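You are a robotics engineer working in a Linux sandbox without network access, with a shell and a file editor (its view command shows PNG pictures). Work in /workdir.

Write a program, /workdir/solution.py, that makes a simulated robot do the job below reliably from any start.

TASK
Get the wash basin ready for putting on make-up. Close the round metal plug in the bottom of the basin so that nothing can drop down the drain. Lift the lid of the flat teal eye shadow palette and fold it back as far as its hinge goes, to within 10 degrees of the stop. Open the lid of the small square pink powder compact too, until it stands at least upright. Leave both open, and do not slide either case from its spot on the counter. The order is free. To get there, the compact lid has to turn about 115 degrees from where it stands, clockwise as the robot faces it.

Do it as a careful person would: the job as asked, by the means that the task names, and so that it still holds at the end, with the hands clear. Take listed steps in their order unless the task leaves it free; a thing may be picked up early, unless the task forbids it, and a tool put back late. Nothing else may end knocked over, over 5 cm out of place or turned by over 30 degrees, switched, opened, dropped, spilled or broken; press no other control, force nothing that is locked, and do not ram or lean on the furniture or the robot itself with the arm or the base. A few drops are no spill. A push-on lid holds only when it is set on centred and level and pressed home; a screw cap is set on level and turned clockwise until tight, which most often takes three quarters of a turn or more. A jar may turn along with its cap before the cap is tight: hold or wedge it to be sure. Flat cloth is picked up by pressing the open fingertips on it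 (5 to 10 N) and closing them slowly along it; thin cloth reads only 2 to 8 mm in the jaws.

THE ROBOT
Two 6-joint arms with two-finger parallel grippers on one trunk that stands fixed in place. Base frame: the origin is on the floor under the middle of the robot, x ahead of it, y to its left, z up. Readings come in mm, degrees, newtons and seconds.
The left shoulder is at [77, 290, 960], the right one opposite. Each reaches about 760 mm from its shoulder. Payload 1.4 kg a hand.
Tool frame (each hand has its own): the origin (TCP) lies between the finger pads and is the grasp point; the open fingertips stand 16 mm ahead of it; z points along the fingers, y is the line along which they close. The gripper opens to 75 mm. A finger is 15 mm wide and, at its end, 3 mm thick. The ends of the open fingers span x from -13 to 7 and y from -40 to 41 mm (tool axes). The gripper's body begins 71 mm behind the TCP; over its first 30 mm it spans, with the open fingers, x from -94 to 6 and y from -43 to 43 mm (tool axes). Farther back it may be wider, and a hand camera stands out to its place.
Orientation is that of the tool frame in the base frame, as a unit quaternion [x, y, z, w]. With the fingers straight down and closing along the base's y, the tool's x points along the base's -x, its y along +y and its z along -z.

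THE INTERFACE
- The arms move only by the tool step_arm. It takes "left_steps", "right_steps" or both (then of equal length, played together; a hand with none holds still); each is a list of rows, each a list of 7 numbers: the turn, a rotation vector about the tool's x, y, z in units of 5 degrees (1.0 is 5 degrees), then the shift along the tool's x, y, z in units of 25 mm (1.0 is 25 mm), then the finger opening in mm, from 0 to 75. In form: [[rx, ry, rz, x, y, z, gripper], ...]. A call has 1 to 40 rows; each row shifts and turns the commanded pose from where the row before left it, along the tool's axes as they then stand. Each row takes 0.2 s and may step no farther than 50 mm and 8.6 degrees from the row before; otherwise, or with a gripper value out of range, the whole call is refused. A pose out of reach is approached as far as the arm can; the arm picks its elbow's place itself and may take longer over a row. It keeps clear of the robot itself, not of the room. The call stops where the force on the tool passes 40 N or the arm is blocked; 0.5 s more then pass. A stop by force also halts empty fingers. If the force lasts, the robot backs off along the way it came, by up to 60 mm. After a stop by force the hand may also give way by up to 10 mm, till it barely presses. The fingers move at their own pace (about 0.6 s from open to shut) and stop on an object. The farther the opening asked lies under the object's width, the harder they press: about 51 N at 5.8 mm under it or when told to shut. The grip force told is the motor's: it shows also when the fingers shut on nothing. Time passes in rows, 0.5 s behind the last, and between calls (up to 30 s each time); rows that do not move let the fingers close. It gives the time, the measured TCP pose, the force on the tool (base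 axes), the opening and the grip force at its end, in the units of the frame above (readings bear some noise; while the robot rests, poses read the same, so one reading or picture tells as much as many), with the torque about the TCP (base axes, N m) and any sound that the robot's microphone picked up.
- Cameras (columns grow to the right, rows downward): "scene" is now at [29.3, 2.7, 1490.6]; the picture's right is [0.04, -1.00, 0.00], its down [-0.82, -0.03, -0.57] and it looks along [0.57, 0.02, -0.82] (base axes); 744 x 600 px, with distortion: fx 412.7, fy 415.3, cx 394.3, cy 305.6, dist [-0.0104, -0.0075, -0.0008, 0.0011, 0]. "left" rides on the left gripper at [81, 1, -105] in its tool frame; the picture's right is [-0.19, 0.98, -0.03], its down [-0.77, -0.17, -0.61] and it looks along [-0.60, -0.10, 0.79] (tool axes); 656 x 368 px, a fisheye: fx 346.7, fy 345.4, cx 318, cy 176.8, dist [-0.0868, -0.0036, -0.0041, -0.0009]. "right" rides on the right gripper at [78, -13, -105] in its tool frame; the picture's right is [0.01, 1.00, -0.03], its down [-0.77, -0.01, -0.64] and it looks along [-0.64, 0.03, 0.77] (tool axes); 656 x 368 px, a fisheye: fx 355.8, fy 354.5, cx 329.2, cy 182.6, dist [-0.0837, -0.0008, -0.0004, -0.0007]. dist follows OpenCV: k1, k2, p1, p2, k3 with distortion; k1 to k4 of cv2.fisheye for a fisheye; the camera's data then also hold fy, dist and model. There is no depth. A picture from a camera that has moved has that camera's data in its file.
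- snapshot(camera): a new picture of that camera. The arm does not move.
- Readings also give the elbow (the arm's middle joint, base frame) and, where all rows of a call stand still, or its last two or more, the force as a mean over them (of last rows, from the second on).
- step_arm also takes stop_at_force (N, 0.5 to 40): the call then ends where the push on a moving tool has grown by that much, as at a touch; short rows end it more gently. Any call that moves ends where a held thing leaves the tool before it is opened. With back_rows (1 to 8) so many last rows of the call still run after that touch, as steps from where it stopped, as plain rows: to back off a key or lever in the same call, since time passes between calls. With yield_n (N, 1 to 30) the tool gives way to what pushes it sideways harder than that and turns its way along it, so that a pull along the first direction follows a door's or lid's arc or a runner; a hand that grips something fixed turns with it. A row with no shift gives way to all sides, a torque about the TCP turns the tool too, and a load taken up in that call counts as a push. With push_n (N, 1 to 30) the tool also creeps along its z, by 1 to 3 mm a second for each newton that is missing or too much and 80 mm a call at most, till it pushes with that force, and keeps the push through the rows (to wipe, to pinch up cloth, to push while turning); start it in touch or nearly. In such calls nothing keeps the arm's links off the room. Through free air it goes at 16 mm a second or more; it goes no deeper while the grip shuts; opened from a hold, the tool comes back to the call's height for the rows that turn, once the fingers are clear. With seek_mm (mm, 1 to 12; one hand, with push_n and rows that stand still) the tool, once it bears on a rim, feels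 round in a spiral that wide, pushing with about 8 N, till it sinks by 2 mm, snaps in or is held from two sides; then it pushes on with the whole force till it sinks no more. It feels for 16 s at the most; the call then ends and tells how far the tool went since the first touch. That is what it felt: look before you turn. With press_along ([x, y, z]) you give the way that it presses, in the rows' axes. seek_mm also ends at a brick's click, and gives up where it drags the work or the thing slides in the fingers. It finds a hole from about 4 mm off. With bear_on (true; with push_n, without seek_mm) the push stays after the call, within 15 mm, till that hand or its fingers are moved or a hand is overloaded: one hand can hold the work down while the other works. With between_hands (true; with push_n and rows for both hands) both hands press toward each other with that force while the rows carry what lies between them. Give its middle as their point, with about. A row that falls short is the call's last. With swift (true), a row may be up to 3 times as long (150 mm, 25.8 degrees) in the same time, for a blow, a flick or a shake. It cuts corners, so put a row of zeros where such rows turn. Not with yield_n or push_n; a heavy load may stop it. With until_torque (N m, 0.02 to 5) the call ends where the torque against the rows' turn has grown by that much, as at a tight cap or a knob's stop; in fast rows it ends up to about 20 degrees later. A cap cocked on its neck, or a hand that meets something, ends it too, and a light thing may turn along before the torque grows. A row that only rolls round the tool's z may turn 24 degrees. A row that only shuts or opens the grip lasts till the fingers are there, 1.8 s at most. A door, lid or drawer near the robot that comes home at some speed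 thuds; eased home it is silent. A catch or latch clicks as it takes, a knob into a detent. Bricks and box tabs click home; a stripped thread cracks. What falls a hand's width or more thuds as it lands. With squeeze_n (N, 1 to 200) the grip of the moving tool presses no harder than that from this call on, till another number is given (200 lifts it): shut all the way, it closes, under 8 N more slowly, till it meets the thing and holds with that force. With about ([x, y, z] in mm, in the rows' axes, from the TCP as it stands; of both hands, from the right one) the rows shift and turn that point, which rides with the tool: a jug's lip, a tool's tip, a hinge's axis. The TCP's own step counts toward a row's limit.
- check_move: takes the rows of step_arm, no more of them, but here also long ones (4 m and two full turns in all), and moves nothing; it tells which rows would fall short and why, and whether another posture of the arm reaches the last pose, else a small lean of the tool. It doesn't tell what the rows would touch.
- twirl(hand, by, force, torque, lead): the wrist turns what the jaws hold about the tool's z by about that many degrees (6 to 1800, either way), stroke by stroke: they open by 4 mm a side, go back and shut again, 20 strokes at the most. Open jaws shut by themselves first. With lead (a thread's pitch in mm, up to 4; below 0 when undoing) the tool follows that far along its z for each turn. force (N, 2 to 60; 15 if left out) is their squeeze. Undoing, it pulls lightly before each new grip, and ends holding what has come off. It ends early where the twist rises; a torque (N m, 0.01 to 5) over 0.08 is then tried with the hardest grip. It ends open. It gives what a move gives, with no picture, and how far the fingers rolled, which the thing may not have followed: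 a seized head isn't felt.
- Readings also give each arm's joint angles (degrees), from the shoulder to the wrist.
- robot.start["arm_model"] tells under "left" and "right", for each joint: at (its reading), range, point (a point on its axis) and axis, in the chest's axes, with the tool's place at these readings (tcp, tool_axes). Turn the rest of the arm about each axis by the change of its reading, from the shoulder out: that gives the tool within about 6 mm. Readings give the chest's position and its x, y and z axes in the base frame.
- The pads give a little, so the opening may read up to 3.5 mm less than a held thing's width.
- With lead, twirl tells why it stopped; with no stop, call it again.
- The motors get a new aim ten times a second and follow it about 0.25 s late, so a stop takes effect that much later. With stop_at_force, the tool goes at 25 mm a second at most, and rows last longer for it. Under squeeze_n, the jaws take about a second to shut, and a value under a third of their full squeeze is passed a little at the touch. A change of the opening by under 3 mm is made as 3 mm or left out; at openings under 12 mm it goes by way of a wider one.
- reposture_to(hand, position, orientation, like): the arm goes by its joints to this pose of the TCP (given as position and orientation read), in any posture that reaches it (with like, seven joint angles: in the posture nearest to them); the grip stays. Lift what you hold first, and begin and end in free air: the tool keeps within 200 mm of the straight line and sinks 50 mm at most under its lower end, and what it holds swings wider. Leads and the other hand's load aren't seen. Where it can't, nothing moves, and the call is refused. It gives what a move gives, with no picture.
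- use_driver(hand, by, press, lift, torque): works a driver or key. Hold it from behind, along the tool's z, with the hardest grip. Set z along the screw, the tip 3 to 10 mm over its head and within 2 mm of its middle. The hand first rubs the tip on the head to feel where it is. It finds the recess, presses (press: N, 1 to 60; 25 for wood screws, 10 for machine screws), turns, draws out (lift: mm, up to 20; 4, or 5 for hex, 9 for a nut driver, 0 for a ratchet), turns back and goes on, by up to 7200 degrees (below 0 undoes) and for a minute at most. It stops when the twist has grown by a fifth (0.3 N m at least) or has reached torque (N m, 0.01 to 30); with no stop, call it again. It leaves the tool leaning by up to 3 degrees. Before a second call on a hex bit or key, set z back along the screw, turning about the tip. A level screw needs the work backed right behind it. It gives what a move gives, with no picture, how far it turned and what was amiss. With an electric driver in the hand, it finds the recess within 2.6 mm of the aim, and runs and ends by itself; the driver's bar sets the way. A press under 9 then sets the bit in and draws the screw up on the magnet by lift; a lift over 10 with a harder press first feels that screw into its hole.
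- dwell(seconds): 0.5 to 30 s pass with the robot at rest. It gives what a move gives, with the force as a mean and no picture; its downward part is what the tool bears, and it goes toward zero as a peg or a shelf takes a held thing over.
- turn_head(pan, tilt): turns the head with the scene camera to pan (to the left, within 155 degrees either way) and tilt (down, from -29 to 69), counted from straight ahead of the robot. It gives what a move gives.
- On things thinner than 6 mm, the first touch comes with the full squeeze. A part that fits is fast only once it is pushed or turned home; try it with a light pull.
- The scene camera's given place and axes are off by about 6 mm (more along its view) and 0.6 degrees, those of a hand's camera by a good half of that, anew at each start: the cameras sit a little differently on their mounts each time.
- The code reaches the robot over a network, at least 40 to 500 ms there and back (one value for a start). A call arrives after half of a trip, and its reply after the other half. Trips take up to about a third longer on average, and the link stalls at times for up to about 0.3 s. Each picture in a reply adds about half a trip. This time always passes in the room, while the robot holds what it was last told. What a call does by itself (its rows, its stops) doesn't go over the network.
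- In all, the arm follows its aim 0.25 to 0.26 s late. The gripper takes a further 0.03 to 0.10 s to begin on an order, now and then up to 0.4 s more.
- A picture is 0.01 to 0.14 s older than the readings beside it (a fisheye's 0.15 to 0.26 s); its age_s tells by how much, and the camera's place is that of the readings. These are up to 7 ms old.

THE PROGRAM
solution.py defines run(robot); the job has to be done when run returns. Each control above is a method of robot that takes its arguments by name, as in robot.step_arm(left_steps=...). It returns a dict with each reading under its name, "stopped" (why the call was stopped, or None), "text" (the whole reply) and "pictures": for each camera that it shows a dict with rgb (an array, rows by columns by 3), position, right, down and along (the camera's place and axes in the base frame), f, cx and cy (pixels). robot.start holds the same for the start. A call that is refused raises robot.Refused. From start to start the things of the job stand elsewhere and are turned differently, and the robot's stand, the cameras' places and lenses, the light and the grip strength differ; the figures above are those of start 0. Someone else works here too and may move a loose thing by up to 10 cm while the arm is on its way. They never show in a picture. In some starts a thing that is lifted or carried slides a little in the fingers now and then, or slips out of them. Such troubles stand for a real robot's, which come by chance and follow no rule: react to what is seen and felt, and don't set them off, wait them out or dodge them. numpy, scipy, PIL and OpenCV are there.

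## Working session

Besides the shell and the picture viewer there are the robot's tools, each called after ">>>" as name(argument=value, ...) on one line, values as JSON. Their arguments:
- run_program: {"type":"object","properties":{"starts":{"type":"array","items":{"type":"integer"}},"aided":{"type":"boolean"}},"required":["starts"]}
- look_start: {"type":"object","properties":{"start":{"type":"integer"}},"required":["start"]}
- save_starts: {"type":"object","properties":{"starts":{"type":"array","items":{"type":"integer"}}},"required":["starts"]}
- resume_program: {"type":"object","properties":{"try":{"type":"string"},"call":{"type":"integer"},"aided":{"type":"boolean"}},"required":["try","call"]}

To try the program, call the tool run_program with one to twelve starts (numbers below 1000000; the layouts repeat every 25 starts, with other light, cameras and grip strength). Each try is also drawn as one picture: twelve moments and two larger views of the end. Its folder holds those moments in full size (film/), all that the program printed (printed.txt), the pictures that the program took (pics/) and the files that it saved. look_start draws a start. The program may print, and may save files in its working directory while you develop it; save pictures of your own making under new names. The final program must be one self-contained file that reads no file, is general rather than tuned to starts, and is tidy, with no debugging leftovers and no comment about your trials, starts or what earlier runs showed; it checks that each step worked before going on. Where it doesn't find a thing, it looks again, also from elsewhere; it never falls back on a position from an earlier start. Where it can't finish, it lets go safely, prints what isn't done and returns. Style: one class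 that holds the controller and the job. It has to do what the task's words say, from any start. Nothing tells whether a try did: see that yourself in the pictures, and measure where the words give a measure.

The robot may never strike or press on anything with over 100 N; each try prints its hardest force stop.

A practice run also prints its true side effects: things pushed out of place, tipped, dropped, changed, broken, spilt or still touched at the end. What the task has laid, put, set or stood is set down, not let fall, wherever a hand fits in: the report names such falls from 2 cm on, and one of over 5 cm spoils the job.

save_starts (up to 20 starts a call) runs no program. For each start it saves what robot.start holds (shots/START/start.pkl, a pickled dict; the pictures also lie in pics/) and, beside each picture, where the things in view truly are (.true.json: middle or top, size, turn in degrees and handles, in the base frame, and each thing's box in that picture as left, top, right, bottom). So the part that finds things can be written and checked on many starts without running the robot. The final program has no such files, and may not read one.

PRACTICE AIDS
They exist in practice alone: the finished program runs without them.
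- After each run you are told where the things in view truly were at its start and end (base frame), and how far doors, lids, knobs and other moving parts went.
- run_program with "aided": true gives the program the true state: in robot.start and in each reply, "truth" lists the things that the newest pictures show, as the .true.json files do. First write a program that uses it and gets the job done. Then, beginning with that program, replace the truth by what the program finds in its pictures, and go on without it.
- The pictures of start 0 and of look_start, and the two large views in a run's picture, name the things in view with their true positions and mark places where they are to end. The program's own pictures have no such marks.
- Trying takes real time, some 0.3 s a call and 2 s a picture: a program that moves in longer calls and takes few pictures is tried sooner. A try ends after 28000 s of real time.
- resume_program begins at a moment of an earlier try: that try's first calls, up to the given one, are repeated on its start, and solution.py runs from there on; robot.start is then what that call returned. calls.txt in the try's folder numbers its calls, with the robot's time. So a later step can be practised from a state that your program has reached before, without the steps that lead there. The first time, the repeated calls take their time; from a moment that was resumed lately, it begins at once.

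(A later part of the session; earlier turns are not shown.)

```bash
cd /workdir && sed -n 1,520p solution.py
```

```text
"""Closes the basin's plug and opens the eye shadow palette and the powder compact.

Lengths are in mm, angles in degrees, poses are 4 x 4 matrices. A case's frame lies in the middle
of its underside: x along the hinge, y toward the tab, z up.
"""
from contextlib import suppress
from functools import cache
from itertools import accumulate, product
from types import SimpleNamespace

import cv2
import numpy as np
from scipy.optimize import least_squares
from scipy.spatial.transform import Rotation

X, Y, Z = np.eye(3)
ORIGIN = np.zeros(3)

# The robot.
HANDS = ("left", "right")
OTHER = {"left": "right", "right": "left"}
MIRROR = {"left": -1, "right": 1}
JOINT_RANGE = np.array([[-148, 173], [-88, 118], [2, 175], [-88, 88], [2, 178], [-118, 118]], float)
STRAIGHT_ELBOW = 13.8
JOINT_PLAY = np.array([0.17, 0.75, 0.18, 0.1, 0.06, 0.15])  # half the dead band that friction makes
JOINT_STIFFNESS = np.array([80, 80, 80, 10, 10, 10]) * 1000.0  # N mm per radian
MOST_LEAD = np.array([1.8, 2.6, 3, 2.8, 2, 2])
PARKED = np.array([12, -32, 97, 10, 70, 0.0])
TIP, EYE = np.array([0, 0, 16.0]), np.array([85, 0, -108.0])
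# Spheres (x, y, z, radius) round the gripper's body, the wrist and the camera, in the tool frame.
HAND_SPHERES = np.array([[x, y, z, 14] for x, z in ((-76, -72), (-8, -48), (-16, -76)) for y in (-46, 46)]
                        + [[-44, 0, -122, 32], [-44, 0, -166, 42], [42, 0, -112, 16], [*EYE, 22]], float)
FINGER_SPHERES = np.array([[x, y, z, r] for x, z, r in ((-3, 2, 14), (-22, -32, 24)) for y in (-38, 38)], float)
SHUT_FINGERS = np.array([[x, y * (3 + back / 10), 16 - back]
                         for back in range(0, 40, 2) for x in (6, -5 - 0.92 * back) for y in (-1, 1)])
FINGER_SHAPE = np.array([[6, 0, 16], [-5, 0, 16], [-85, 0, -71], [6, 0, -71.0]])
BODY_CORNERS = np.array([[6, -43, -71], [6, 43, -71.0]])
WRIST_TO_TOOL = np.array([[0, 0, 1, 166.3], [0, 1, 0, 0], [-1, 0, 0, -44], [0, 0, 0, 1]])

# The cases at their nominal size.
CASE_SIZE = {"palette": (130, 70), "compact": (60, 55)}
SHADED_RIM = {"palette": 1.033, "compact": 1.0}  # from afar, the dark sides hardly count to the size
BASE_TOP, HINGE_HEIGHT, LID_TOP, TAB_LENGTH = 11, 11.7, 19, 3
NEARLY_SHUT, AJAR, STOP = 18, 60, 115  # angles of a lid
OPEN_ENOUGH = {"palette": 108, "compact": 94}
TIPPED = 4  # how far an open case leans back as it is set down
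TIGHT = 73.2  # from this span on, the open jaws go over a case only when they are square to it
DRAG_RADIUS = 50  # how far from the palette's middle the counter's friction acts

# How far a case's place, turn and lid may be from where they are expected.
FAR = np.diag([15, 15, 15, 4, 4, 4, 5])
NEAR = np.diag([4, 4, 4, 1.5, 1.5, 1.5, 1.5])
AT_REST = np.diag([4, 4, 4, 0.5, 0.5, 0.7, 1.5])
ON_COUNTER = np.diag([12, 12, 0, 0, 0, 6, 5])

# The wash stand.
USUAL_COUNTER_HEIGHT, PLUG_DEPTH, PLUG_TRAVEL, FLANGE_RADIUS, CAP_RADIUS = 800, 113, 14, 28.3, 17.9
BOWL_MIDDLE, BOWL_RIM = np.array([[-22, 10], [155, 225]])  # from the plug; the half axes
BOWL_SIDE, SIDE_WALL = 210, 346  # to the left of the plug


# ---- geometry

def changed(thing, **news):
    return SimpleNamespace(**{**vars(thing), **news})


def unit(v):
    return np.asarray(v, float) / np.linalg.norm(v, axis=-1, keepdims=True)


def pose(position=ORIGIN, rotation=np.eye(3)):
    result = np.eye(4)
    result[:3, :3], result[:3, 3] = rotation, position
    return result


def turn(axis, degrees, about=ORIGIN):
    rotation = Rotation.from_rotvec(unit(axis) * np.radians(degrees)).as_matrix()
    return pose(about - rotation @ about, rotation)


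def axes(z, x):
    """Rotation with this z axis and an x axis as near as can be to the one given."""
    z = unit(z)
    x = unit(x - z * (x @ z))
    return np.column_stack([x, np.cross(z, x), z])


def apply(frame, points):
    return np.asarray(points, float) @ frame[:3, :3].T + frame[:3, 3]


def inverse(frame):
    return pose(-frame[:3, :3].T @ frame[:3, 3], frame[:3, :3].T)


def twist(frame):
    """The rotation vector of a pose, in degrees."""
    return np.degrees(Rotation.from_matrix(frame[:3, :3]).as_rotvec())


def nudge(x, about=ORIGIN):
    """Pose that turns by the rotation vector x[3:6] about a point and shifts by x[:3]."""
    rotation = Rotation.from_rotvec(np.radians(x[3:6])).as_matrix()
    return pose(x[:3] + about - rotation @ about, rotation)


def spin(index, radians):
    """Rotation about the x, y or z axis."""
    c, s = np.cos(radians), np.sin(radians)
    i, j = (index + 1) % 3, (index + 2) % 3
    result = np.eye(3)
    result[i, i], result[j, j], result[j, i], result[i, j] = c, c, s, -s
    return result


def from_box(points, low, high):
    return np.linalg.norm(np.maximum(0, np.maximum(np.subtract(low, points), points - high)), axis=-1)


def sphere_gap(first, second):
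    return (np.linalg.norm(first[0][:, None] - second[0], axis=-1) - first[1][:, None] - second[1]).min()


# ---- the arms

def shoulder(hand):
    return np.array([60, -300 * MIRROR[hand], 960.0])


def drawn_in(hand, frame, distance):
    """A pose shifted on its level toward an arm's shoulder."""
    return pose(distance * unit((shoulder(hand) - frame[:3, 3]) * [1, 1, 0])) @ frame


def chain(hand, joints):
    """Forward kinematics: the tool's pose, and a point on and the axis of each joint."""
    s, q = MIRROR[hand], np.radians(joints)
    links = (([0, 0, 0], 2, s, 0), ([20, 0, 0], 1, 1, 0), ([0, 0, 264], 1, 1, np.pi / 2),
             ([245, 0, 60], 1, 1, 0), ([74, 0, 0], 2, -s, np.pi / 2), ([0, 0, 0], 0, s, 0))
    point, rotation, points, directions = shoulder(hand), np.eye(3), [], []
    for angle, (offset, index, sign, zero) in zip(q, links):
        point = point + rotation @ offset
        points.append(point)
        directions.append(sign * rotation[:, index])
        rotation = rotation @ spin(index, sign * (angle - zero))
    return pose(point, rotation) @ WRIST_TO_TOOL, np.array(points), np.array(directions)


def joints_for(hand, tool):
    """Inverse kinematics; the farther a pose lies out of reach, the more the elbow comes out overstretched."""
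    s, wrist = MIRROR[hand], tool @ inverse(WRIST_TO_TOOL)
    w = wrist[:3, 3] - shoulder(hand)
    yaw = np.arctan2(w[1], w[0])
    local = spin(2, -yaw) @ wrist[:3, :3]
    pitch, swing = np.arctan2(-local[2, 0], local[0, 0]), np.arcsin(np.clip(local[1, 0], -1, 1))
    rest = (spin(1, pitch) @ spin(2, swing)).T @ local
    out, up = np.hypot(w[0], w[1]) - 20 - 74 * np.cos(pitch), w[2] + 74 * np.sin(pitch)
    upper, fore = 264, np.hypot(245, 60)
    cosine = (out ** 2 + up ** 2 - upper ** 2 - fore ** 2) / (2 * upper * fore)
    bend = np.arccos(max(cosine, -1)) if cosine < 1 else -min(np.arccosh(cosine), 1.5)
    lift = np.arctan2(out, up) - np.arctan2(fore * np.sin(bend), upper + fore * np.cos(bend))
    elbow = bend + np.arctan2(60, 245)
    return np.degrees([s * yaw, lift, elbow, pitch - lift - elbow + np.pi / 2, np.pi / 2 - s * swing,
                       s * np.arctan2(rest[2, 1], rest[1, 1])])


def outreach(hand, joints):
    """How far the wrist is ahead of the first joint's axis; near that axis a pose no longer settles the joints."""
    points = chain(hand, joints)[1]
    return (points[4] - points[0]) @ unit(points[1] - points[0])


def jacobian(hand, joints, point):
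    """Motion of a tool point (mm per radian) and turn of the tool, for each joint."""
    tool, points, directions = chain(hand, joints)
    return np.vstack([np.cross(directions, apply(tool, point) - points).T, directions.T])


# ---- finding cases, the plug and the fingertips in pictures

def project(view, points):
    """Pixels of points that are given in the camera's frame."""
    x, y, z = np.moveaxis(np.asarray(points, float), -1, 0)
    d = view.dist
    if view.fisheye:
        radius = np.hypot(x, y) + 1e-9
        angle = np.arctan2(radius, z)
        gain = angle * np.polyval([*d[::-1], 1], np.minimum(angle, 1.3) ** 2) / radius
        u, v = x * gain, y * gain
    else:
        a, b = x / z, y / z
        r2 = a * a + b * b
        gain = 1 + r2 * (d[0] + r2 * (d[1] + r2 * d[4]))
        u = a * gain + 2 * d[2] * a * b + d[3] * (r2 + 2 * a * a)
        v = b * gain + 2 * d[3] * a * b + d[2] * (r2 + 2 * b * b)
    return np.stack([u, v], -1) * view.matrix[[0, 1], [0, 1]] + view.matrix[:2, 2]


def pixels_of(view, points):
    return project(view, apply(inverse(view.camera), points))


def sample(image, pixels):
    pixels = np.asarray(pixels, np.float32)
    return cv2.remap(image, pixels[..., 0], pixels[..., 1], cv2.INTER_LINEAR, borderMode=cv2.BORDER_REPLICATE)


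def tint(view, kind):
    """How teal or how pink each pixel is, whatever its brightness."""
    r, g, b = np.moveaxis(np.log(cv2.GaussianBlur(view.rgb, (0, 0), 0.7) + 12), -1, 0)
    return 1.5 * r + 0.7 * b - 2.2 * g if kind == "compact" else 0.85 * g + 0.15 * b - r


def rounded_box(width, depth, bottom, top, radius=2.5):
    angles = np.radians([0, 30, 60, 90])
    ball = np.array([spin(2, around) @ spin(1, -up) @ X for up in angles[:3] for around in angles] + [Z])
    corner = np.array([width, depth, top - bottom]) / 2 + radius * (ball - 1)
    return np.vstack([corner * signs for signs in product((-1, 1), repeat=3)]) + Z * (top + bottom) / 2


def hinge(case):
    return np.array([0, -CASE_SIZE[case.kind][1] / 2, HINGE_HEIGHT]) * case.scale


def lid_swing(case, angle):
    """The lid's motion from shut, in the case's frame."""
    return turn(X, angle, hinge(case))


def with_lid(case, angle):
    """The case opened to another angle. The base stays where it is, unless a hand holds the lid."""
    by_lid = hasattr(case, "grip") and case.grip.part != "base"
    return changed(case, lid=angle, frame=case.frame @ lid_swing(case, (case.lid - angle) * by_lid))


def case_pixels(view, case, points):
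    """Pixels of points of the unscaled, shut case; those above the base ride on the lid."""
    scaled = points * case.scale
    placed = np.where(points[..., 2:] > BASE_TOP + 0.1, apply(lid_swing(case, case.lid), scaled), scaled)
    return project(view, apply(inverse(view.camera) @ case.frame, placed))


def outline(view, case, count=120):
    """Points of the case on its outline in a view, with their pixels and outward normals."""
    spans = [(0, BASE_TOP), (HINGE_HEIGHT, LID_TOP)] if case.lid else [(0, LID_TOP)]
    parts = []
    for span in spans:
        box = rounded_box(*CASE_SIZE[case.kind], *span)
        placed = apply(lid_swing(case, case.lid * (span[0] > 0)), box * case.scale)
        seen = apply(inverse(view.camera) @ case.frame, placed)
        seen = seen @ axes(seen.mean(0), X)
        flat = (1000 * seen[:, :2] / seen[:, 2:]).astype(np.float32)
        ring = cv2.convexHull(flat, returnPoints=False)[:, 0]
        ring = np.r_[ring, ring[0]]
        length = np.r_[0, np.cumsum(np.linalg.norm(np.diff(flat[ring], axis=0), axis=1))]
        stations = np.linspace(0, length[-1], count, endpoint=False)
        k = np.searchsorted(length, stations, "right") - 1
        edge = box[ring[k + 1]] - box[ring[k]]
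        points = box[ring[k]] + edge * ((stations - length[k]) / np.diff(length)[k])[:, None]
        pixels = case_pixels(view, case, points)
        normals = unit(case_pixels(view, case, points + 1e-3 * edge) - pixels) @ [[0, -1], [1, 0]]
        parts.append((points, pixels, normals * np.sign(((pixels - pixels.mean(0)) * normals).sum())))
    if len(parts) == 2:
        shapes = [part[1].astype(np.float32) for part in parts[::-1]]
        free = [np.array([cv2.pointPolygonTest(shape, tuple(p), True) < -2 for p in part[1].tolist()])
                for part, shape in zip(parts, shapes)]
        if np.sum(free) > 20:
            parts = [[item[keep] for item in part] for part, keep in zip(parts, free)]
    return [np.vstack(items) for items in zip(*parts)]


def varied(case, change):
    """The case shifted and turned along its own axes by change[:6], its lid, unless it is shut, by change[6]."""
    lid = np.clip(case.lid + change[6], 0, STOP + 2) if case.lid else 0
    return changed(case, frame=case.frame @ nudge(change, Z * BASE_TOP), lid=lid)


def match_case(view, case, spread, any_lid=False):
    """The case shifted, turned and opened until it covers as much of its own colour and as little else as can be."""
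    def slab(outer, inner):
        ring, half = np.array([[-1, -1], [1, -1], [1, 1], [-1, 1]]), np.array(CASE_SIZE[case.kind]) / 2
        rings = (0, outer), (0, inner), (3, inner)
        return case.scale * np.vstack([np.c_[ring * (half - rim), [z] * 4] for rim, z in rings])

    sight, size = apply(inverse(view.camera) @ case.frame, Z * BASE_TOP), 200
    gaze = axes(sight, X)
    focal = size / 2 * np.linalg.norm(sight) / (CASE_SIZE[case.kind][0] / 2 + 75)
    rays = np.dstack([*(np.mgrid[:size, :size][::-1] - size / 2), np.full((size, size), focal)])
    pixels = project(view, rays @ gaze.T)
    shade = tint(view, case.kind)
    shade -= np.median(shade)
    lit = np.clip((cv2.blur(view.rgb.max(-1), (3, 3)) - 35) / 30 + 3 * np.maximum(0, shade - 0.4), 0.05, 1)
    shown = (np.abs(pixels / shade.shape[::-1] - 0.5) < 0.5).all(-1)
    faint = 0.22 if view.fisheye else 0.11  # the head sees the thin rims blurred, but on an even ground
    votes = sample(np.clip(1.83 * (shade / faint - 1), -1, 1) * lit, pixels) * shown
    worth = np.stack([0 * votes, votes, np.clip(votes, -0.03, 0.9)]).reshape(3, -1)  # ground, paint, mirror or powder
    slabs, to_gaze = (slab(0, BASE_TOP), slab(LID_TOP, HINGE_HEIGHT)), inverse(view.camera @ pose(ORIGIN, gaze))

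    def score(trial):
        canvas = np.zeros((size, size), np.uint8)
        frames = to_gaze @ trial.frame, to_gaze @ trial.frame @ lid_swing(trial, trial.lid)
        base_first = sum(frame[:3, 2] @ apply(frames[0], hinge(case)) for frame in frames) < 0
        for index in (0, 1) if base_first else (1, 0):
            points = apply(frames[index], slabs[index])
            flat = np.int32(16 * (focal * points[:, :2] / np.maximum(points[:, 2:], 20) + size / 2))
            cv2.fillConvexPoly(canvas, cv2.convexHull(flat[:8]), 1, shift=4)
            if (points[4] - points[0]) @ points[4] < 0:
                cv2.fillConvexPoly(canvas, flat[8:], 2, shift=4)
        covered = np.flatnonzero(canvas)
        return worth[canvas.ravel()[covered], covered].sum() / 20

    def search(start, spread):
        mean, scatter = np.zeros(7), np.eye(7)
        for _ in range(20):
            best = np.array(sorted(chance.multivariate_normal(mean, scatter, 50),
                                   key=lambda x: x @ x / 2 - score(varied(start, spread @ x)))[:10])
            mean, scatter = best.mean(0), 0.6 * scatter + 0.04 * (best - mean).T @ (best - mean)
        return varied(start, spread @ mean)

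    chance = np.random.default_rng(0)
    found = search(case, spread)
    if any_lid:
        starts = [found] + [search(with_lid(case, lid), spread) for lid in (0, 50, 100)]
        starts = [max((with_lid(start, lid) for lid in range(0, STOP + 1, 2)), key=score) for start in starts]
        other = max((search(start, np.minimum(spread, 2.5)) for start in starts), key=score)
        found = other if score(other) > 1.12 * score(found) else found
    return changed(found, lid=found.lid * (found.lid > 6))


def case_mask(view, kind, centre, radius):
    """The case-coloured patch near a pixel, and the tint that parts it from its ground."""
    shade = tint(view, kind)
    smooth = cv2.GaussianBlur(shade, (0, 0), 2.5 if view.fisheye else 1.2)
    rows, columns = np.indices(shade.shape)
    near = np.hypot(columns - centre[0], rows - centre[1]) < radius
    if near.sum() < 500:
        return None, 0
    ground, peak = np.percentile(smooth, 50), smooth[near].max()
    if peak - ground < 0.2:
        return None, 0
    _, labels = cv2.connectedComponents((smooth > ground + min(0.55 * (peak - ground), 0.4)).astype(np.uint8))
    mask = labels == 1 + np.argmax(np.bincount(labels[near])[1:])
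    return mask, ground + min(0.6 * (np.median(shade[mask]) - ground), 0.36)


def find_edges(view, shade, level, pixels, normals, reach):
    """How far along each normal the case's colour ends, and which of these edges can be trusted."""
    steps = np.arange(-reach - 4, reach + 4.1, 0.5)
    probes = pixels[:, None] + normals[:, None] * steps[:, None]
    profile = sample(shade, probes)
    gathered = np.cumsum(np.clip((profile - level) / 0.1, -0.5, 1), 1)
    best = np.argmax(gathered - np.minimum.accumulate(gathered, 1), 1)
    valid = (best >= 8) & (best < len(steps) - 9)
    window = np.clip(best, 8, len(steps) - 10)[:, None] + np.arange(-6, 10)
    tints = np.take_along_axis(profile, window, 1)
    colours = np.take_along_axis(sample(view.rgb, probes), window[..., None], 1)
    inner, outer = tints[:, :3].mean(1), tints[:, -3:].mean(1)
    paint, ground = colours[:, 1:5].mean(1), unit(colours[:, -3:].mean(1) + 0.1)
    own = paint - ground * (paint * ground).sum(1)[:, None]
    share = np.clip((colours[:, 3:-3] * own[:, None]).sum(-1) / ((own ** 2).sum(1)[:, None] + 0.1), 0, 1)
    offsets = steps[window[:, 3]] + 0.5 * share.sum(1)
    found = pixels + normals * offsets[:, None]
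    valid &= (inner - outer > 0.15) & (found > 4).all(1) & (found < np.array(shade.shape[::-1]) - 5).all(1)
    dark = colours[:, -3:].max((1, 2)) < 0.55 * colours[:, :3].max((1, 2))
    return offsets, valid & ~(dark & (reach > 5))


def fit_case(view, case, spread, reaches):
    """The case moved until its outline matches the view; support is the share that then does."""
    pixels = outline(view, case)[1]
    mask, level = case_mask(view, case.kind, pixels.mean(0), np.ptp(pixels, axis=0).max() / 2 + 12)
    shade = tint(view, case.kind)
    if case.lid:
        level = min(level, np.median(shade) + (0.24 if view.fisheye else 0.15))

    def moved(x):
        return varied(case, spread @ x)

    x, misses = np.zeros(7), np.array([np.inf])
    for reach in reaches if mask is not None else ():
        points, pixels, normals = outline(view, moved(x))
        offsets, valid = find_edges(view, shade, level, pixels, normals, reach)
        points, normals, found = points[valid], normals[valid], (pixels + normals * offsets[:, None])[valid]

        def gaps(x):
            return ((case_pixels(view, moved(x), points) - found) * normals).sum(1)

        def cost(x):
            scaled = gaps(x) / max(0.7, reach / 8)
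            return np.r_[np.sign(scaled) * np.sqrt(np.log1p(scaled ** 2)), x]

        x = least_squares(cost, x, max_nfev=25, xtol=1e-4, ftol=1e-4).x
        shown = ((pixels > 4) & (pixels < np.array(shade.shape[::-1]) - 5)).all(1).sum()
        misses = np.r_[np.abs(gaps(x)), np.full(max(0, max(shown, len(pixels) // 2) - len(points)), np.inf)]
    return changed(moved(x), support=np.mean(misses < 1.5), miss=np.minimum(misses, 2).mean())


def plan_view(view, image, centre, half, step):
    """An image redrawn as seen from above on the level of a point, and the place of each pixel."""
    span = np.arange(-half, half + step / 2, step)
    places = np.stack(np.meshgrid(span, span, [0.0]), -1)[:, :, 0] + centre
    return sample(image, pixels_of(view, places)), places


def spot_case(view, kind, level):
    """Finds a shut case in the head's view on a counter of about this height, or None."""
    shade, places = plan_view(view, tint(view, kind), [560, 200, level + BASE_TOP], 630, 3)
    pixels = pixels_of(view, places)
    shown = (pixels > 0).all(-1) & (pixels < view.rgb.shape[1::-1]).all(-1) & (np.abs(places[..., 0] - 560) < 320)
    core = cv2.erode(cv2.GaussianBlur(shade, (0, 0), 2.5), np.ones((7, 7)))
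    coarse = cv2.resize(shade, None, fx=0.1, fy=0.1, interpolation=cv2.INTER_AREA)
    around = cv2.resize(cv2.medianBlur(coarse, 5), shade.shape[::-1])
    lift = np.where(shown, core - around, 0)
    if lift.max() < 0.2:
        return None
    near = np.linalg.norm(places - places.reshape(-1, 3)[lift.argmax()], axis=-1) < CASE_SIZE[kind][0]
    centre = places[near & (lift > lift.max() / 2)].mean(0) - BASE_TOP * Z
    fits = [fit_case(view, SimpleNamespace(kind=kind, scale=1.0, lid=0, frame=pose(centre, spin(2, yaw))),
                     np.diag([40, 40, 40, 0, 0, 25, 0]), (12, 5, 3, 2)) for yaw in np.radians(range(0, 180, 30))]
    best = max(fits, key=lambda fit: fit.support - 0.2 * fit.miss)
    scale = (view.camera[2, 3] - level) / (view.camera[2, 3] - best.frame[2, 3])
    if best.support < 0.8 or scale < 0.84:
        return None
    return changed(rescaled(view, best, scale), scale=min(scale * SHADED_RIM[kind], 1.08))


def rescaled(view, case, scale):
    """The case of another size that looks the same in this view."""
    eye = view.camera[:3, 3]
    position = eye + (case.frame[:3, 3] - eye) * scale / case.scale
    return changed(case, scale=scale, frame=pose(position, case.frame[:3, :3]))


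def tab_evidence(view, case):
    """How much the middle of the front, left, back and right edge stands out as gold."""
    r, g, b = np.moveaxis(np.log(cv2.GaussianBlur(view.rgb, (0, 0), 0.6) + 12), -1, 0)
    gold, scores = (r + g) / 2 - b, []
    for quarter in range(4):
        edge = CASE_SIZE[case.kind][1 - quarter % 2] / 2
        grid = np.stack(np.meshgrid(np.arange(-20, 20.1), edge + np.arange(-1, 7.1, 0.5), [16.0]), -1)[:, :, 0]
        patch = cv2.blur(sample(gold, case_pixels(view, case, grid @ spin(2, quarter * np.pi / 2).T)), (1, 3))
        middle = np.minimum(patch[:, 14:20].mean(1), patch[:, 21:27].mean(1))
        scores.append(max(0, (middle - np.maximum(patch[:, 2:10].mean(1), patch[:, 31:39].mean(1))).max()))
    return np.array(scores) * ([1, 1, 1, 1] if case.kind == "compact" else [1, 0, 1, 0])


def spot_plug(view, guess, reach):
    """The middle of the grey disc in the bowl near a guessed place, and how clearly it shows."""
    logs, places = plan_view(view, np.log(view.rgb + 12), guess, reach + 44, 1.5)
    r, g, b = np.moveaxis(logs - np.median(logs, (0, 1)), -1, 0)
    grey = np.clip(b - (r + g) / 2 - 2 * np.maximum(0, np.abs(r - g) - 0.15), -0.05, 0.3)
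    radius = 1.5 * np.hypot(*np.mgrid[-29:30, -29:30])
    sector = np.floor(np.arctan2(*np.mgrid[-29:30, -29:30]) / np.pi * 4) % 8

    def mean(where):
        return cv2.filter2D(grey, -1, np.float32(where / where.sum()))

    disc, bowl = (radius > 10) & (radius < 24), (radius > 28) & (radius < 42)
    steps = np.sort([mean(disc & (sector == k)) - mean(bowl & (sector == k)) for k in range(8)], axis=0)
    score = np.where(np.linalg.norm(places - guess, axis=-1) < reach, steps[:5].mean(0), 0)
    return places.reshape(-1, 3)[score.argmax()], score.max()


def fit_plug(view, guess):
    """The middle of the drain's flange on the level guessed, its seeming size, and how clearly it shows."""
    light, places = plan_view(view, np.log(view.rgb[..., 2] + 12), guess, 75, 0.5)
    light = cv2.GaussianBlur(light, (0, 0), 1)
    slope = cv2.Scharr(light, -1, 1, 0) + 1j * cv2.Scharr(light, -1, 0, 1)
    grain = slope ** 2 / (np.abs(slope) ** 2 + 0.2)
    offsets = np.tensordot([0.5j, 0.5], np.mgrid[-82:83, -82:83], 1)

    def rim(radius):
        ring = np.maximum(0, 1 - np.abs(np.abs(offsets) - radius) / 0.75)
        kernel = ring / ring.sum() * np.exp(2j * np.angle(offsets))
        return sum(cv2.filter2D(np.float32(part(grain)), -1, np.float32(part(kernel))) for part in (np.real, np.imag))

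    eye, best = view.camera[:3, 3], SimpleNamespace(clearness=-np.inf)
    for scale in np.arange(0.88, 1.21, 0.02):
        flange = np.where(np.linalg.norm(places - guess, axis=-1) < 38, rim(FLANGE_RADIUS * scale), 0)
        centre = places.reshape(-1, 3)[flange.argmax()]
        beyond = rim(1.16 * FLANGE_RADIUS * scale).flat[flange.argmax()]  # the true rim is the outermost ring
        for height in (0, 3, 7, 11, 13, 15):
            gain = 1 / (1 - scale * height / (eye[2] - guess[2]))
            near = np.linalg.norm((places - eye - gain * (centre - eye))[..., :2], axis=-1) < 1.2
            clearness = flange.max() - beyond + rim(CAP_RADIUS * scale * gain)[near].max(initial=0)
            if clearness > best.clearness:
                best = SimpleNamespace(clearness=clearness, centre=centre, scale=scale)
    return best


def cap_drop(before, after, cap):
    """How far the plug's cap, which the first view shows at this point, has gone down in the second."""
    def patch(view, drop):
        blue = cv2.GaussianBlur(view.rgb[..., 2], (0, 0), 0.6)
        light, places = plan_view(view, np.log(blue + 12), cap - drop * Z, 14, 1)
        return light[np.linalg.norm((places - cap)[..., :2], axis=-1) < 14]

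    return max(np.arange(-3, 20, 0.5), key=lambda drop: np.corrcoef(patch(before, 0), patch(after, drop))[0, 1])


def edge_heading(view, centre):
    """The direction, up to quarter turns, of the level edges round a point, in radians."""
    light, places = plan_view(view, np.log(view.rgb.mean(-1) + 12), centre, 380, 2.5)
    light = cv2.GaussianBlur(light, (0, 0), 1.2)
    slope = cv2.Scharr(light, -1, 1, 0) + 1j * cv2.Scharr(light, -1, 0, 1)
    keep = (places[..., 0] > 290) & (np.linalg.norm(places - centre, axis=-1) < 380) & (np.abs(slope) > 0.5)
    slope, flat = slope[keep], (places[keep] - centre) @ [1, 1j, 0]
    headings, scores = np.radians(np.arange(0, 180, 0.5)), []
    for heading in headings:
        along = np.abs(np.sin(np.angle(slope) - heading)) < 0.12
        lines = np.bincount(((flat[along] * np.exp(-1j * heading)).real / 5 + 80).astype(int))
        scores.append((lines ** 2.0).sum())
    return headings[np.argmax(np.sqrt(scores[:180]) + np.sqrt(scores[180:]))]


def fingertip_pixel(light, guess, side):
    """The topmost point of the dark finger near a pixel; it slants down to the left (side = -1) or to the right."""
    def mean(where):
```

```bash
cd /workdir && sed -n 520,960p solution.py
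```

```text
    def mean(where):
        return cv2.filter2D(np.log(light + 12), -1, np.float32(where / where.sum()))

    down, out = np.mgrid[-16:17, -16:17] * np.reshape([1, side], (2, 1, 1))
    around = [mean(np.hypot(down - row, out - col) < 3.5) for row, col in ((-5, 0), (-5, -6), (1, 10), (1, -10))]
    wedge = np.min(around, axis=0) - mean((down > 1) & (np.abs(out - 0.45 * down) < 1.5 + 0.15 * down))
    pixels = np.dstack(np.indices(light.shape)[::-1])
    tip = pixels.reshape(-1, 2)[np.where(np.linalg.norm(pixels - guess, axis=-1) < 36, wedge, 0).argmax()]
    grid = tip + np.dstack(np.mgrid[-40:40, -28:28][::-1]) / 4
    patch = sample(cv2.GaussianBlur(light, (0, 0), 0.6), grid)
    dark = patch <= (np.percentile(patch, 4) + np.median(patch[20:32, 12:44])) / 2
    finger = np.logical_and.accumulate(dark.sum(1)[::-1] >= 8)[::-1]
    top = np.argmax(finger)
    return np.array([np.average(grid[0, :, 0], weights=dark[top:top + 12].sum(0) + 1e-9), grid[top, 0, 1]])


def fit_mount(view, light, mount):
    """The camera's pose on the hand, corrected by where the open fingertips show."""
    tips = np.array([[5.5, -39.6, 16], [5.5, 39.6, 16]])
    guesses = project(view, apply(inverse(mount), tips))
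    seen = np.array([fingertip_pixel(light, guess, side) for guess, side in zip(guesses, (-1, 1))])

    def moved(x):
        return nudge(x * np.repeat([2.5, 0.3], 3), mount[:3, 3]) @ mount

    def cost(x):
        return np.r_[(project(view, apply(inverse(moved(x)), tips)) - seen).ravel() / 0.4, x]

    return moved(least_squares(cost, np.zeros(6)).x)


# ---- grips and pushes, in a case's frame

def bowl_depth(places):
    """How far at the least the bowl lies below the counter at places that are counted from the plug."""
    return PLUG_DEPTH * np.maximum(0, 1 - (((places - BOWL_MIDDLE) / (BOWL_RIM - 25)) ** 2).sum(-1)) ** 0.75


def case_spheres(case):
    """Spheres (x, y, z, radius) that cover a case."""
    x, y = np.divide(CASE_SIZE[case.kind], 2) - 12
    base = np.array(list(product(np.linspace(-x, x, 4), (-y, y), [10]))) * case.scale
    return np.c_[apply(case.frame, np.vstack([base, apply(lid_swing(case, case.lid), base)])), np.full(16, 18)]


def finger_gap(first, second):
    """Distance between the fingers of two tool poses, as seen along the case's depth."""
    if abs(second[2, 1]) > 0.9:  # jaws on a corner take up that end of the case
        return 45 - (apply(first, FINGER_SHAPE)[:, 0] * np.sign(second[0, 3])).max()
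    if abs(first[:3, 1] @ second[:3, 1]) < 0.5:
        return np.inf
    shapes = [apply(tool, FINGER_SHAPE)[:, [0, 2]] for tool in (first, second)]
    normals = unit(np.vstack([np.roll(shape, 1, 0) - shape for shape in shapes])) @ [[0, 1], [-1, 0]]
    a, b = (shape @ normals.T for shape in shapes)
    return np.maximum(a.min(0) - b.max(0), b.min(0) - a.max(0)).max()


def deepest_finger(held):
    """How far up the unscaled case the fingers reach that hold its base."""
    tips = TIP + np.array(list(product((-5, 6), (-held.width / 2, held.width / 2), [0])))
    return apply(inverse(held.frame), tips)[:, 2].max() / held.scale


def astride(point, lean, side, up=1, across=Y):
    """Tool pose with the jaws across a level axis and the deepest corner of the fingertips at a point's height."""
    along = np.cross(across, Z)
    rotation = axes(np.sin(np.radians(lean)) * along - up * np.cos(np.radians(lean)) * Z, side * along)
    return pose(point - rotation @ TIP + up * 5.5 * abs(rotation[2, 0]) * Z, rotation)


def edge_grip(case, x, lean, side, depth, up=1, roll=0, across=Y):
    """A pinch on two opposite edges of the shut case, from above (up = 1) or from below.

    With a roll above 0 the rear finger reaches deeper; depth is that of the other one. Where the
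    jaws barely fit, the way brings the deeper finger to its edge first.
    """
    length = CASE_SIZE[case.kind] @ across[:2]
    span = length + TAB_LENGTH * (up > 0 and abs(x) < 5) * across[1]
    spare, along, lead = 75 - span * case.scale, np.cross(across, Z), -1 if roll < 0 else 1
    full = depth + span * np.sin(np.radians(abs(roll)))
    edge = case.scale * (length / 2 if lead > 0 else span - length / 2)

    def stage(sunk, gap, tilt):
        tip = x * along - lead * (edge + gap) * across + (LID_TOP * case.scale * (up > 0) - up * sunk) * Z
        return turn(along, up * tilt, tip) @ astride(tip + 37.5 * lead * across, lean, side, up, across)

    way = [stage(-14, spare / 2, roll), stage(full, spare / 2, roll)]
    if spare < 12:
        way[:1] = [stage(-10, 6, 11 * lead), stage(8, 6, 11 * lead), stage(8, -1.5, 11 * lead),
                   stage(max(full, 10), -1.5, roll)]
    if span * case.scale > TIGHT:
        way[3:] = [stage(3.5 + 1.3 * tilt, -2.5, tilt * lead) for tilt in (6, 3.5, 1.5)]
        way += [stage(6, -1.5, 0), stage(min(full, 9), 0, 0)]
    tab = apply(inverse(way[-1]), list(product((-7.5, 7.5), [0], (13, 17))))[:, [0, 2]].tolist()
    finger = np.float32(FINGER_SHAPE[:, [0, 2]])
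    grazes = span == length and max(cv2.pointPolygonTest(finger, corner, True) for corner in tab) > -4
    part = lid_swing(case, case.lid * (up > 0))
    return SimpleNamespace(way=part @ way, frame=part @ way[-1], later=[], normal=up * part[:3, 2], rise=25, span=span,
                           opening=75, part="lid" if up > 0 else "base", lid=case.lid,
                           cost=0.1 * abs(lean) + 0.15 * abs(x) + 100 * grazes * across[1])


def corner_grip(case, corner, bite, heading, slant, side):
    """A pinch on the top and the bottom of a shut case's corner, the fingers slanting down a little."""
    outward, fall = spin(2, np.radians(heading)) @ unit(corner), np.tan(np.radians(slant))
    rotation = axes(-outward - fall * Z, side * np.cross(Z, outward))
    under = (np.r_[CASE_SIZE[case.kind], 0] * case.scale / 2 - 13) * corner - (bite - 13) * outward
    under[2] = -3 - bite * fall
    frame = pose(under, rotation) @ pose(21 * np.sign(rotation[2, 1]) * Y - TIP)
    way = [pose((bite + back) * outward + up * Z) @ frame for back, up in ((35, 35), (25, -3))]
    return SimpleNamespace(way=way, frame=frame, later=[], normal=outward, rise=25, span=LID_TOP, opening=42,
                           part="corner", lid=0, under=under, cost=0.5 * slant + 0.1 * abs(heading) + 26 - bite)


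def face_grip(case, x, lean, side, lid):
    """A pinch on both faces of the lid when it stands at this angle."""
    front = CASE_SIZE[case.kind][1] * case.scale / 2
    edge = lid_swing(case, lid) @ pose([x, front, (HINGE_HEIGHT + LID_TOP) * case.scale / 2], spin(0, -np.pi / 2))
    way = [edge @ astride(-0.7 * front * Z, lean, side) @ pose(back * unit(EYE - TIP)) for back in (25, 0)]
    return SimpleNamespace(way=way, frame=way[-1], later=[], normal=edge[:3, 2], rise=-10, span=LID_TOP - HINGE_HEIGHT,
                           opening=40, part="faces", lid=lid, place=(x, lean, side),
                           cost=0.1 * abs(lean) + 0.3 * abs(x))


def clamped(held, swing):
    """A case in the tool's frame with its lid flat against a jaw, and the changes still open to it."""
    lid = lid_swing(held, held.lid)
    normal = (held.frame @ lid)[:3, 2]
    frame = nudge(np.r_[ORIGIN, np.degrees(np.cross(normal, Y) * np.sign(normal[1]))]) @ held.frame
    frame[1, 3] -= apply(frame @ lid, Z * (LID_TOP - held.grip.span / 2) * held.scale)[1]

    def about(axis, point):
        return np.r_[np.radians(np.cross(axis, Z * BASE_TOP - point)), axis]

    pinch, spread = inverse(frame)[:3, 3], np.zeros((7, 7))
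    spread[:3, :3] = lid[:3, :3] * [3, 3, 0.7]
    spread[:6, 3:6] = np.transpose([about(axis, pinch) for axis in (lid[:3, :3] * [0.5, 0.5, 2]).T])
    spread[:, 6] = np.r_[about(-swing * X, hinge(held)), swing]
    return changed(held, frame=frame), spread


def standing(case, stance, droop):
    """The motion that stands the case's lid at an angle to the counter, the base hanging down to its front edge."""
    front = Y * CASE_SIZE[case.kind][1] * case.scale / 2
    return turn(X, -droop, front) @ lid_swing(case, stance + droop - case.lid)


def in_gap(case, place, stance, radius, angle):
    """The tool with its fingers at an angle to the base and their tips at a radius and angle from the hinge."""
    rotation = face_grip(case, *place, stance).frame[:3, :3]
    return pose(apply(lid_swing(case, angle), hinge(case) + [place[0], radius, 0]), rotation) @ pose(-TIP)


def lid_spread(case, place, stance):
    """Shut fingertips that come down on the base. As they part, one turns the lid and the other holds the base."""
    depth = CASE_SIZE[case.kind][1] * case.scale
    end, slant = np.radians([STOP + 2 if case.kind == "palette" else STOP - 3, stance])
    sides = np.cos([end - slant, slant]) / np.sin(end)
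    span = min(80, (depth - 9) / sides.max())
    out, apart = span * sides[0], spin(0, slant)[:, 2]
    way = [in_gap(case, place, stance, *at)
           for at in ((depth + 18, case.lid / 2), (out + 12, min(25, case.lid / 2)), (out, 0))]
    frame = way[2] = pose(3 * apart + (1.5 + 5.5 * abs(way[2][2, 0])) * Z) @ way[2]
    stroke = (span - 6) * apart
    return SimpleNamespace(way=way, frame=frame, later=[pose(stroke / 2) @ frame], stroke=stroke,
                           normal=Z, rise=15, opening=0, span=0, part="none",
                           cost=0.4 * abs(place[0]) + 0.1 * abs(place[1]) + 0.7 * abs(stance - 56))


def lid_push(case, place, stance):
    """Shut fingertips that push the lid back near its edge, while its own weight keeps the base down."""
    lever = CASE_SIZE[case.kind][1] * case.scale - 14
    frame, *later = (in_gap(case, place, stance + (STOP - angle) / 4, lever, angle)
                     for angle in np.linspace(case.lid - 13, STOP + 2, 7))
    outside = in_gap(case, place, stance + (STOP + 13 - case.lid) / 4, lever + 32, case.lid / 2)
    return SimpleNamespace(way=[outside, frame], frame=frame, later=later, stroke=None,
                           normal=Z, rise=15, opening=0, span=0, part="none",
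                           cost=0.8 * abs(place[0]) + 0.1 * abs(place[1]) + 0.2 * stance + 120)


def rim_pushes(case, degrees):
    """Pushes on a shut case's long sides that turn it by an angle, each about the pivot that friction gives it."""
    half = np.r_[CASE_SIZE[case.kind], 0] * case.scale / 2
    for (share, rub), side in product(((0.8, 0), (0.55, 0.25), (0.3, 0.25)), (1, -1)):
        outward, along = side * Y, -np.sign(degrees) * side * X
        point, force = half * (outward + share * along) + LID_TOP * case.scale * Z, rub * along - outward
        pivot = np.cross(Z, force) * DRAG_RADIUS ** 2 / np.cross(point, force)[2]
        yield SimpleNamespace(point=point, outward=outward, pivot=pivot, degrees=degrees,
                              motion=turn(Z, degrees, pivot), cost=4)


def side_pushes(push, rotations):
    """Shut fingertips that come down beside the lid's rim and follow the point that they push."""
    points = [apply(turn(Z, angle, push.pivot), push.point) for angle in np.linspace(0, push.degrees, 5)]
    for rotation, depth in product(rotations, (6, 11)):
        fingers, slant = SHUT_FINGERS @ rotation.T, np.degrees(np.arccos(rotation[2] @ unit(EYE - TIP)))
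        lowest = fingers[fingers[:, 2].argmin()]
        low = fingers[fingers[:, 2] < lowest[2] + depth - 1]
        touch = low[(low @ push.outward).argmin()]
        tool = pose(-np.r_[touch[:2], lowest[2] + depth], rotation)
        first, *later = (pose(point) @ tool for point in points)
        frame = pose((2 + depth / 3 + 12 * max(0, -rotation[:, 2] @ push.outward)) * push.outward) @ first
        body = apply(tool, BODY_CORNERS)
        grazing = max(0, slant - 72) + max(0, 8 - np.maximum(body @ push.outward, body[:, 2]).min())
        yield SimpleNamespace(way=[pose((depth + 12) * Z) @ frame], frame=frame, later=later,
                              normal=Z, rise=20, opening=0, span=0, part="none",
                              cost=0.3 * (lowest - touch) @ push.outward + 12 - depth + 0.05 * slant + 3 * grazing)


def stand_off(case, grip):
    """The pose before a grip's way in from which the camera sees the whole case, the fingers well clear of it."""
    start = grip.way[0]
    shifts = np.array(list(product(range(-60, 161, 10), [0], range(-160, 1, 10))), float)
    shifts = shifts[shifts @ start[:3, :3].T @ grip.normal >= grip.rise]
    points = apply(inverse(start), case_spheres(changed(case, frame=np.eye(4)))[:, :3]) - shifts[:, None]
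    bearings = np.degrees(np.arctan2(EYE[0] - points[..., 0], points[..., 2] - EYE[2]))
    hidden = np.maximum(0, np.abs(bearings - 38) - 18).mean(1)
    near = np.maximum(0, 65 - np.linalg.norm((points - TIP)[..., ::2], axis=-1).min(1))
    return start @ pose(shifts[np.argmin(40 * hidden + 10 * near + np.linalg.norm(shifts, axis=1))])


class Basin:
    """The controller and the job."""

    def __init__(self, robot):
        self.robot = robot
        self.state = dict(robot.start)
        self.aim = {hand: self.tool(hand) for hand in HANDS}
        self.opening = {hand: 75.0 for hand in HANDS}
        self.way = {hand: np.zeros(6) for hand in HANDS}  # the sense in which each joint has last turned
        self.mount = {}  # by hand: the camera's pose in the tool frame
        self.held = {}  # by hand: the case that it holds, in the tool frame
        self.exits = {}  # by hand: the way out for fingers that are at a case
        self.at_corner = None  # the tool's pose as it took the palette by a corner
        self.seen = self.first_view = self.untouched = self.room = None
        self.bottle_front = 20  # how far behind the plug the soap bottle may begin
        self.homes = {}  # by kind: the case before it was first touched
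        self.lids = {}  # by kind: how far the case on the counter is open
        self.pointed = []  # the hands and their turns that have been tried on the plug
        self.slipped = []  # points of the palette's rim where a push has failed
        self.tries_left = 0
        self.chance = np.random.default_rng(0)

    # ---- readings

    def tool(self, hand):
        return pose(self.state[hand + "_position"], Rotation.from_quat(self.state[hand + "_orientation"]).as_matrix())

    def joints(self, hand):
        read = np.delete(self.state[hand + "_joint angles"], 2)
        return read + np.clip(joints_for(hand, self.tool(hand)) - read, -0.3, 0.3) / 3

    def width(self, hand):
        return self.state[hand + "_gripper_width"]

    def lag(self, hand):
        """How far each joint stays behind its aim."""
        return joints_for(hand, self.aim[hand]) - self.joints(hand)

    def check_holds(self):
        lost = [self.held.pop(hand) for hand, held in list(self.held.items()) if self.width(hand) < 0.6 * held.width]
        if lost:
            raise RuntimeError(f"the {lost[0].kind} has slipped from a hand")

    def look(self, name):
        self.state.update(self.robot.snapshot(camera=name))
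        shot = self.state["pictures"][name]
        u, _, v = np.linalg.svd(np.column_stack([shot["right"], shot["down"], shot["along"]]))
        camera = self.tool(name) @ self.mount[name] if name in self.mount else pose(shot["position"], u @ v)
        matrix = np.array([[shot["f"], 0, shot["cx"]], [0, shot["fy"], shot["cy"]], [0, 0, 1]])
        self.seen = SimpleNamespace(rgb=np.asarray(shot["rgb"], np.float32), camera=camera, matrix=matrix,
                                    dist=np.array(shot["dist"], float), fisheye=shot["model"] == "fisheye")
        return self.seen

    # ---- motion

    def follow(self, paths, **options):
        """Plays a list of poses for each hand named. Returns why it stopped early, or None."""
        count = max(len(path) for path in paths.values())
        for first in range(0, count, 40):
            steps, aims = {}, {}
            for hand, path in paths.items():
                aims[hand], steps[hand + "_steps"] = self.aim[hand], []
                for index in range(first, min(count, first + 40)):
                    target = path[min(index, len(path) - 1)]
                    change = inverse(aims[hand]) @ target
                    row = np.r_[twist(change) / 5, change[:3, 3] / 25, self.opening[hand]]
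                    steps[hand + "_steps"].append(row.tolist())
                    turned = joints_for(hand, target) - joints_for(hand, aims[hand])
                    aims[hand], self.way[hand] = target, np.clip(self.way[hand] + turned / JOINT_PLAY, -1, 1)
            self.state.update(self.robot.step_arm(**steps, **options))
            self.aim.update(aims)
            reason = self.state["stopped"] or ("out of reach" if "out of reach" in self.state["text"] else None)
            if reason:
                self.aim.update({hand: self.tool(hand) for hand in paths})
            self.check_holds()
            if reason:
                return reason
        return None

    def line(self, hand, *targets, mm=25, degrees=6):
        """Poses on straight lines from the hand's aim through the targets."""
        start, path = self.aim[hand], []
        for target in targets:
            shift, spun = target[:3, 3] - start[:3, 3], twist(target @ inverse(start))
            count = int(max(np.linalg.norm(shift) / mm, np.linalg.norm(spun) / degrees)) + 1
            path += [nudge(np.r_[shift, spun] * step / count, start[:3, 3]) @ start for step in range(1, count + 1)]
            start = target
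        return path

    def sweep(self, hand, *postures):
        """Poses that take the joints evenly from the hand's aim through the postures."""
        start, path = joints_for(hand, self.aim[hand]), []
        for posture in postures:
            count = int(np.abs(posture - start).max() / 5) + 1
            path += [chain(hand, q)[0] for q in np.linspace(start, posture, count + 1)[1:]]
            start = posture
        return self.line(hand, *path, mm=48, degrees=8.4)

    def move(self, hand, *targets, mm=25, degrees=6, **options):
        return self.follow({hand: self.line(hand, *targets, mm=mm, degrees=degrees)}, **options)

    def glide(self, hand, *targets, mm=10):
        """Moves the fingertips on straight lines, with the tool tilted where the arm's reach calls for it."""
        self.move(hand, *[chain(hand, self.posture(hand, tool))[0] for tool in self.line(hand, *targets, mm=mm)])

    def bend_elbow(self, hand):
        """Bends a stretched arm by its joints; on a path of poses its elbow could give way to the wrong side."""
        posture = joints_for(hand, self.tool(hand)) + [0, -14, 24, -10, 0, 0]
        posture = np.clip(posture, *(JOINT_RANGE + [6, -6]).T)
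        tool = chain(hand, posture)[0]
        place = dict(position=tool[:3, 3].tolist(), orientation=Rotation.from_matrix(tool[:3, :3]).as_quat().tolist())
        with suppress(self.robot.Refused):
            self.state.update(self.robot.reposture_to(hand=hand, like=np.insert(posture, 2, 0).tolist(), **place))
            self.aim[hand] = tool

    def grip(self, hand, opening, **options):
        self.opening[hand] = float(opening)
        self.follow({hand: [self.aim[hand]] * 2}, **options)
        return self.width(hand)

    def open_wide(self, hand):
        """Shuts and opens the empty jaws until they go to their very end, which they don't do every time."""
        for _ in range(7):
            if self.width(hand) > 74.85:
                return
            self.grip(hand, 0)
            self.grip(hand, 75)

    @staticmethod
    def loaded(hand, tool, force):
        """The aim at which the soft arm, staying in this pose, exerts a force with its fingertips."""
        q = joints_for(hand, tool)
        return chain(hand, q + np.degrees(force @ jacobian(hand, q, TIP)[:3] / JOINT_STIFFNESS))[0]

    def press_on(self, hand, force):
        """Pushes with the fingertips for a moment. A hand that holds the work pushes back."""
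        shares = np.r_[np.linspace(0, 1, 9), 1, 1, np.linspace(1, 0.15, 6)]
        forces = {hand: force, **{holder: -force for holder in self.held}}
        self.follow({side: [self.loaded(side, self.aim[side], share * forces[side]) for share in shares]
                     for side in forces})

    def settle(self, hand, target, point=TIP, tries=4, within=1.5, mm=8, **guard):
        """Brings a tool point to its place in the target pose, leaving the last millimetres to the light joints."""
        goal, wanted = apply(target, point), self.posture(hand, target, point)
        for _ in range(tries):
            q, here = self.joints(hand), apply(self.tool(hand), point)
            change = wanted - q
            miss = np.linalg.norm(goal - here)
            coarse = miss > 9 or abs(change[1:4].sum()) > 3.5 or np.abs(change[[0, 4, 5]]).max() > 4
            change *= np.abs(change) > ([0.35, 0.5, 0, 0, 0, 0.4] if coarse else [0.5, 90, 90, 90, 0, 0.6])
            rest = goal - here - apply(chain(hand, q + change)[0], point) + apply(chain(hand, q)[0], point)
            light = np.radians(jacobian(hand, q + change, point)[:3]) * [0, 0, 1, 1, 1, 0]
            change += light.T @ np.linalg.solve(light @ light.T + 0.3 * np.eye(3),
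                                                rest - 0.3 * (not coarse) * (goal - here))
            lead = self.lag(hand) + JOINT_PLAY * (np.sign(change) - self.way[hand]) * (np.abs(change) > 0.5)
            lead = np.clip(lead, -MOST_LEAD, MOST_LEAD)
            count = int(max(miss / mm, np.abs(change).max() / 4)) + 1
            postures = [q + lead + change * min(1, step / count) for step in range(1, count + 2)]
            eased = postures[-1] - JOINT_PLAY * np.eye(6)[1] * (np.sign(change[1]) or self.way[hand][1])
            path = [chain(hand, posture)[0] for posture in postures + [eased, eased]]
            if (self.move(hand, *path, mm=45, **guard) and not guard) or "leant" in self.state["text"]:
                raise RuntimeError(f"the {hand} arm is in something's way")
            if np.linalg.norm(apply(self.tool(hand), point) - goal) < within:
                return

    # ---- planning

    @staticmethod
    def spheres(hand, posture):
        """Centres and radii of spheres that cover the arm down to the gripper's body."""
        tool, points, directions = chain(hand, posture)
        motor = apply(pose(points[4], axes(-MIRROR[hand] * directions[4], directions[3])),
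                      list(product((-17, 17), (-17, 17), [81])))
        centres = np.vstack([apply(tool, HAND_SPHERES[:, :3]), motor, np.linspace(points[2], points[3], 5)])
        return centres, np.r_[HAND_SPHERES[:, 3], [16] * 4, 50, [42] * 4]

    def room_gap(self, points):
        """Distance of points from the robot's table, the walls and the fittings behind the bowl."""
        p = apply(inverse(self.room), points)
        taps = from_box(p, [60, -115, 0], [220, 60, 95])
        shelf = from_box(p, [135, -270, 215], [220, -85, 440])
        bottle = from_box(p, [self.bottle_front, -250, 0], [220, -155, 185])
        switches = from_box(p, [-290, 315, 360], [-190, 340, 440])
        door_frame = from_box(p, [-400, 331, -800], [-315, 340, 1200])
        table = from_box(points, [-200, -520, 880], [200, 520, 922])
        wall = 340 - p[:, 1] + np.maximum(0, -450 - p[:, 0])
        return np.min([wall, 205 - p[:, 0], taps, shelf, bottle, switches, door_frame, table], axis=0)

    def clearance(self, hand, posture, misread=ORIGIN):
        """The arm's distance from the room; the counter, whose height is seen best, counts as 15 mm lower."""
        centres, radii = self.spheres(hand, posture)
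        centres = centres - misread
        p = apply(inverse(self.room), centres)
        p[:, 2] += bowl_depth(p[:, :2])
        counter = from_box(p, [-240, -285, -800], [220, 340, 0])
        return (np.minimum(self.room_gap(centres), 15 + np.where(counter > 0, counter, p[:, 2])) - radii).min()

    @staticmethod
    def slack(posture):
        """Degrees left to the nearest joint limit, or millimetres to the stretched arm."""
        bend = posture[2] - STRAIGHT_ELBOW
        return min((posture - JOINT_RANGE[:, 0]).min(), (JOINT_RANGE[:, 1] - posture).min(), bend * abs(bend) / 51)

    def posture(self, hand, target, point=TIP):
        """The joints for a pose. Where it is just out of reach, the tool tilts about a point."""
        def tilted(x):
            return joints_for(hand, target @ nudge(np.r_[ORIGIN, x * [0.25, 1, 0.25]], point))

        x = least_squares(lambda x: np.r_[x / 5, max(0, 5 - self.slack(tilted(x)))], ORIGIN).x
        if self.slack(tilted(x)) < 1 or np.linalg.norm(x) > 30:
            raise RuntimeError("a pose is out of reach")
        return tilted(x)

    def aside(self, hand, target):
        """A pose in free air, shifted as far as it takes to keep the arm clear of the room."""
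        def crowding(shift):
            return np.r_[shift / 8, max(0, 25 - self.clearance(hand, joints_for(hand, pose(shift) @ target)))]

        return pose(least_squares(crowding, ORIGIN).x) @ target
```

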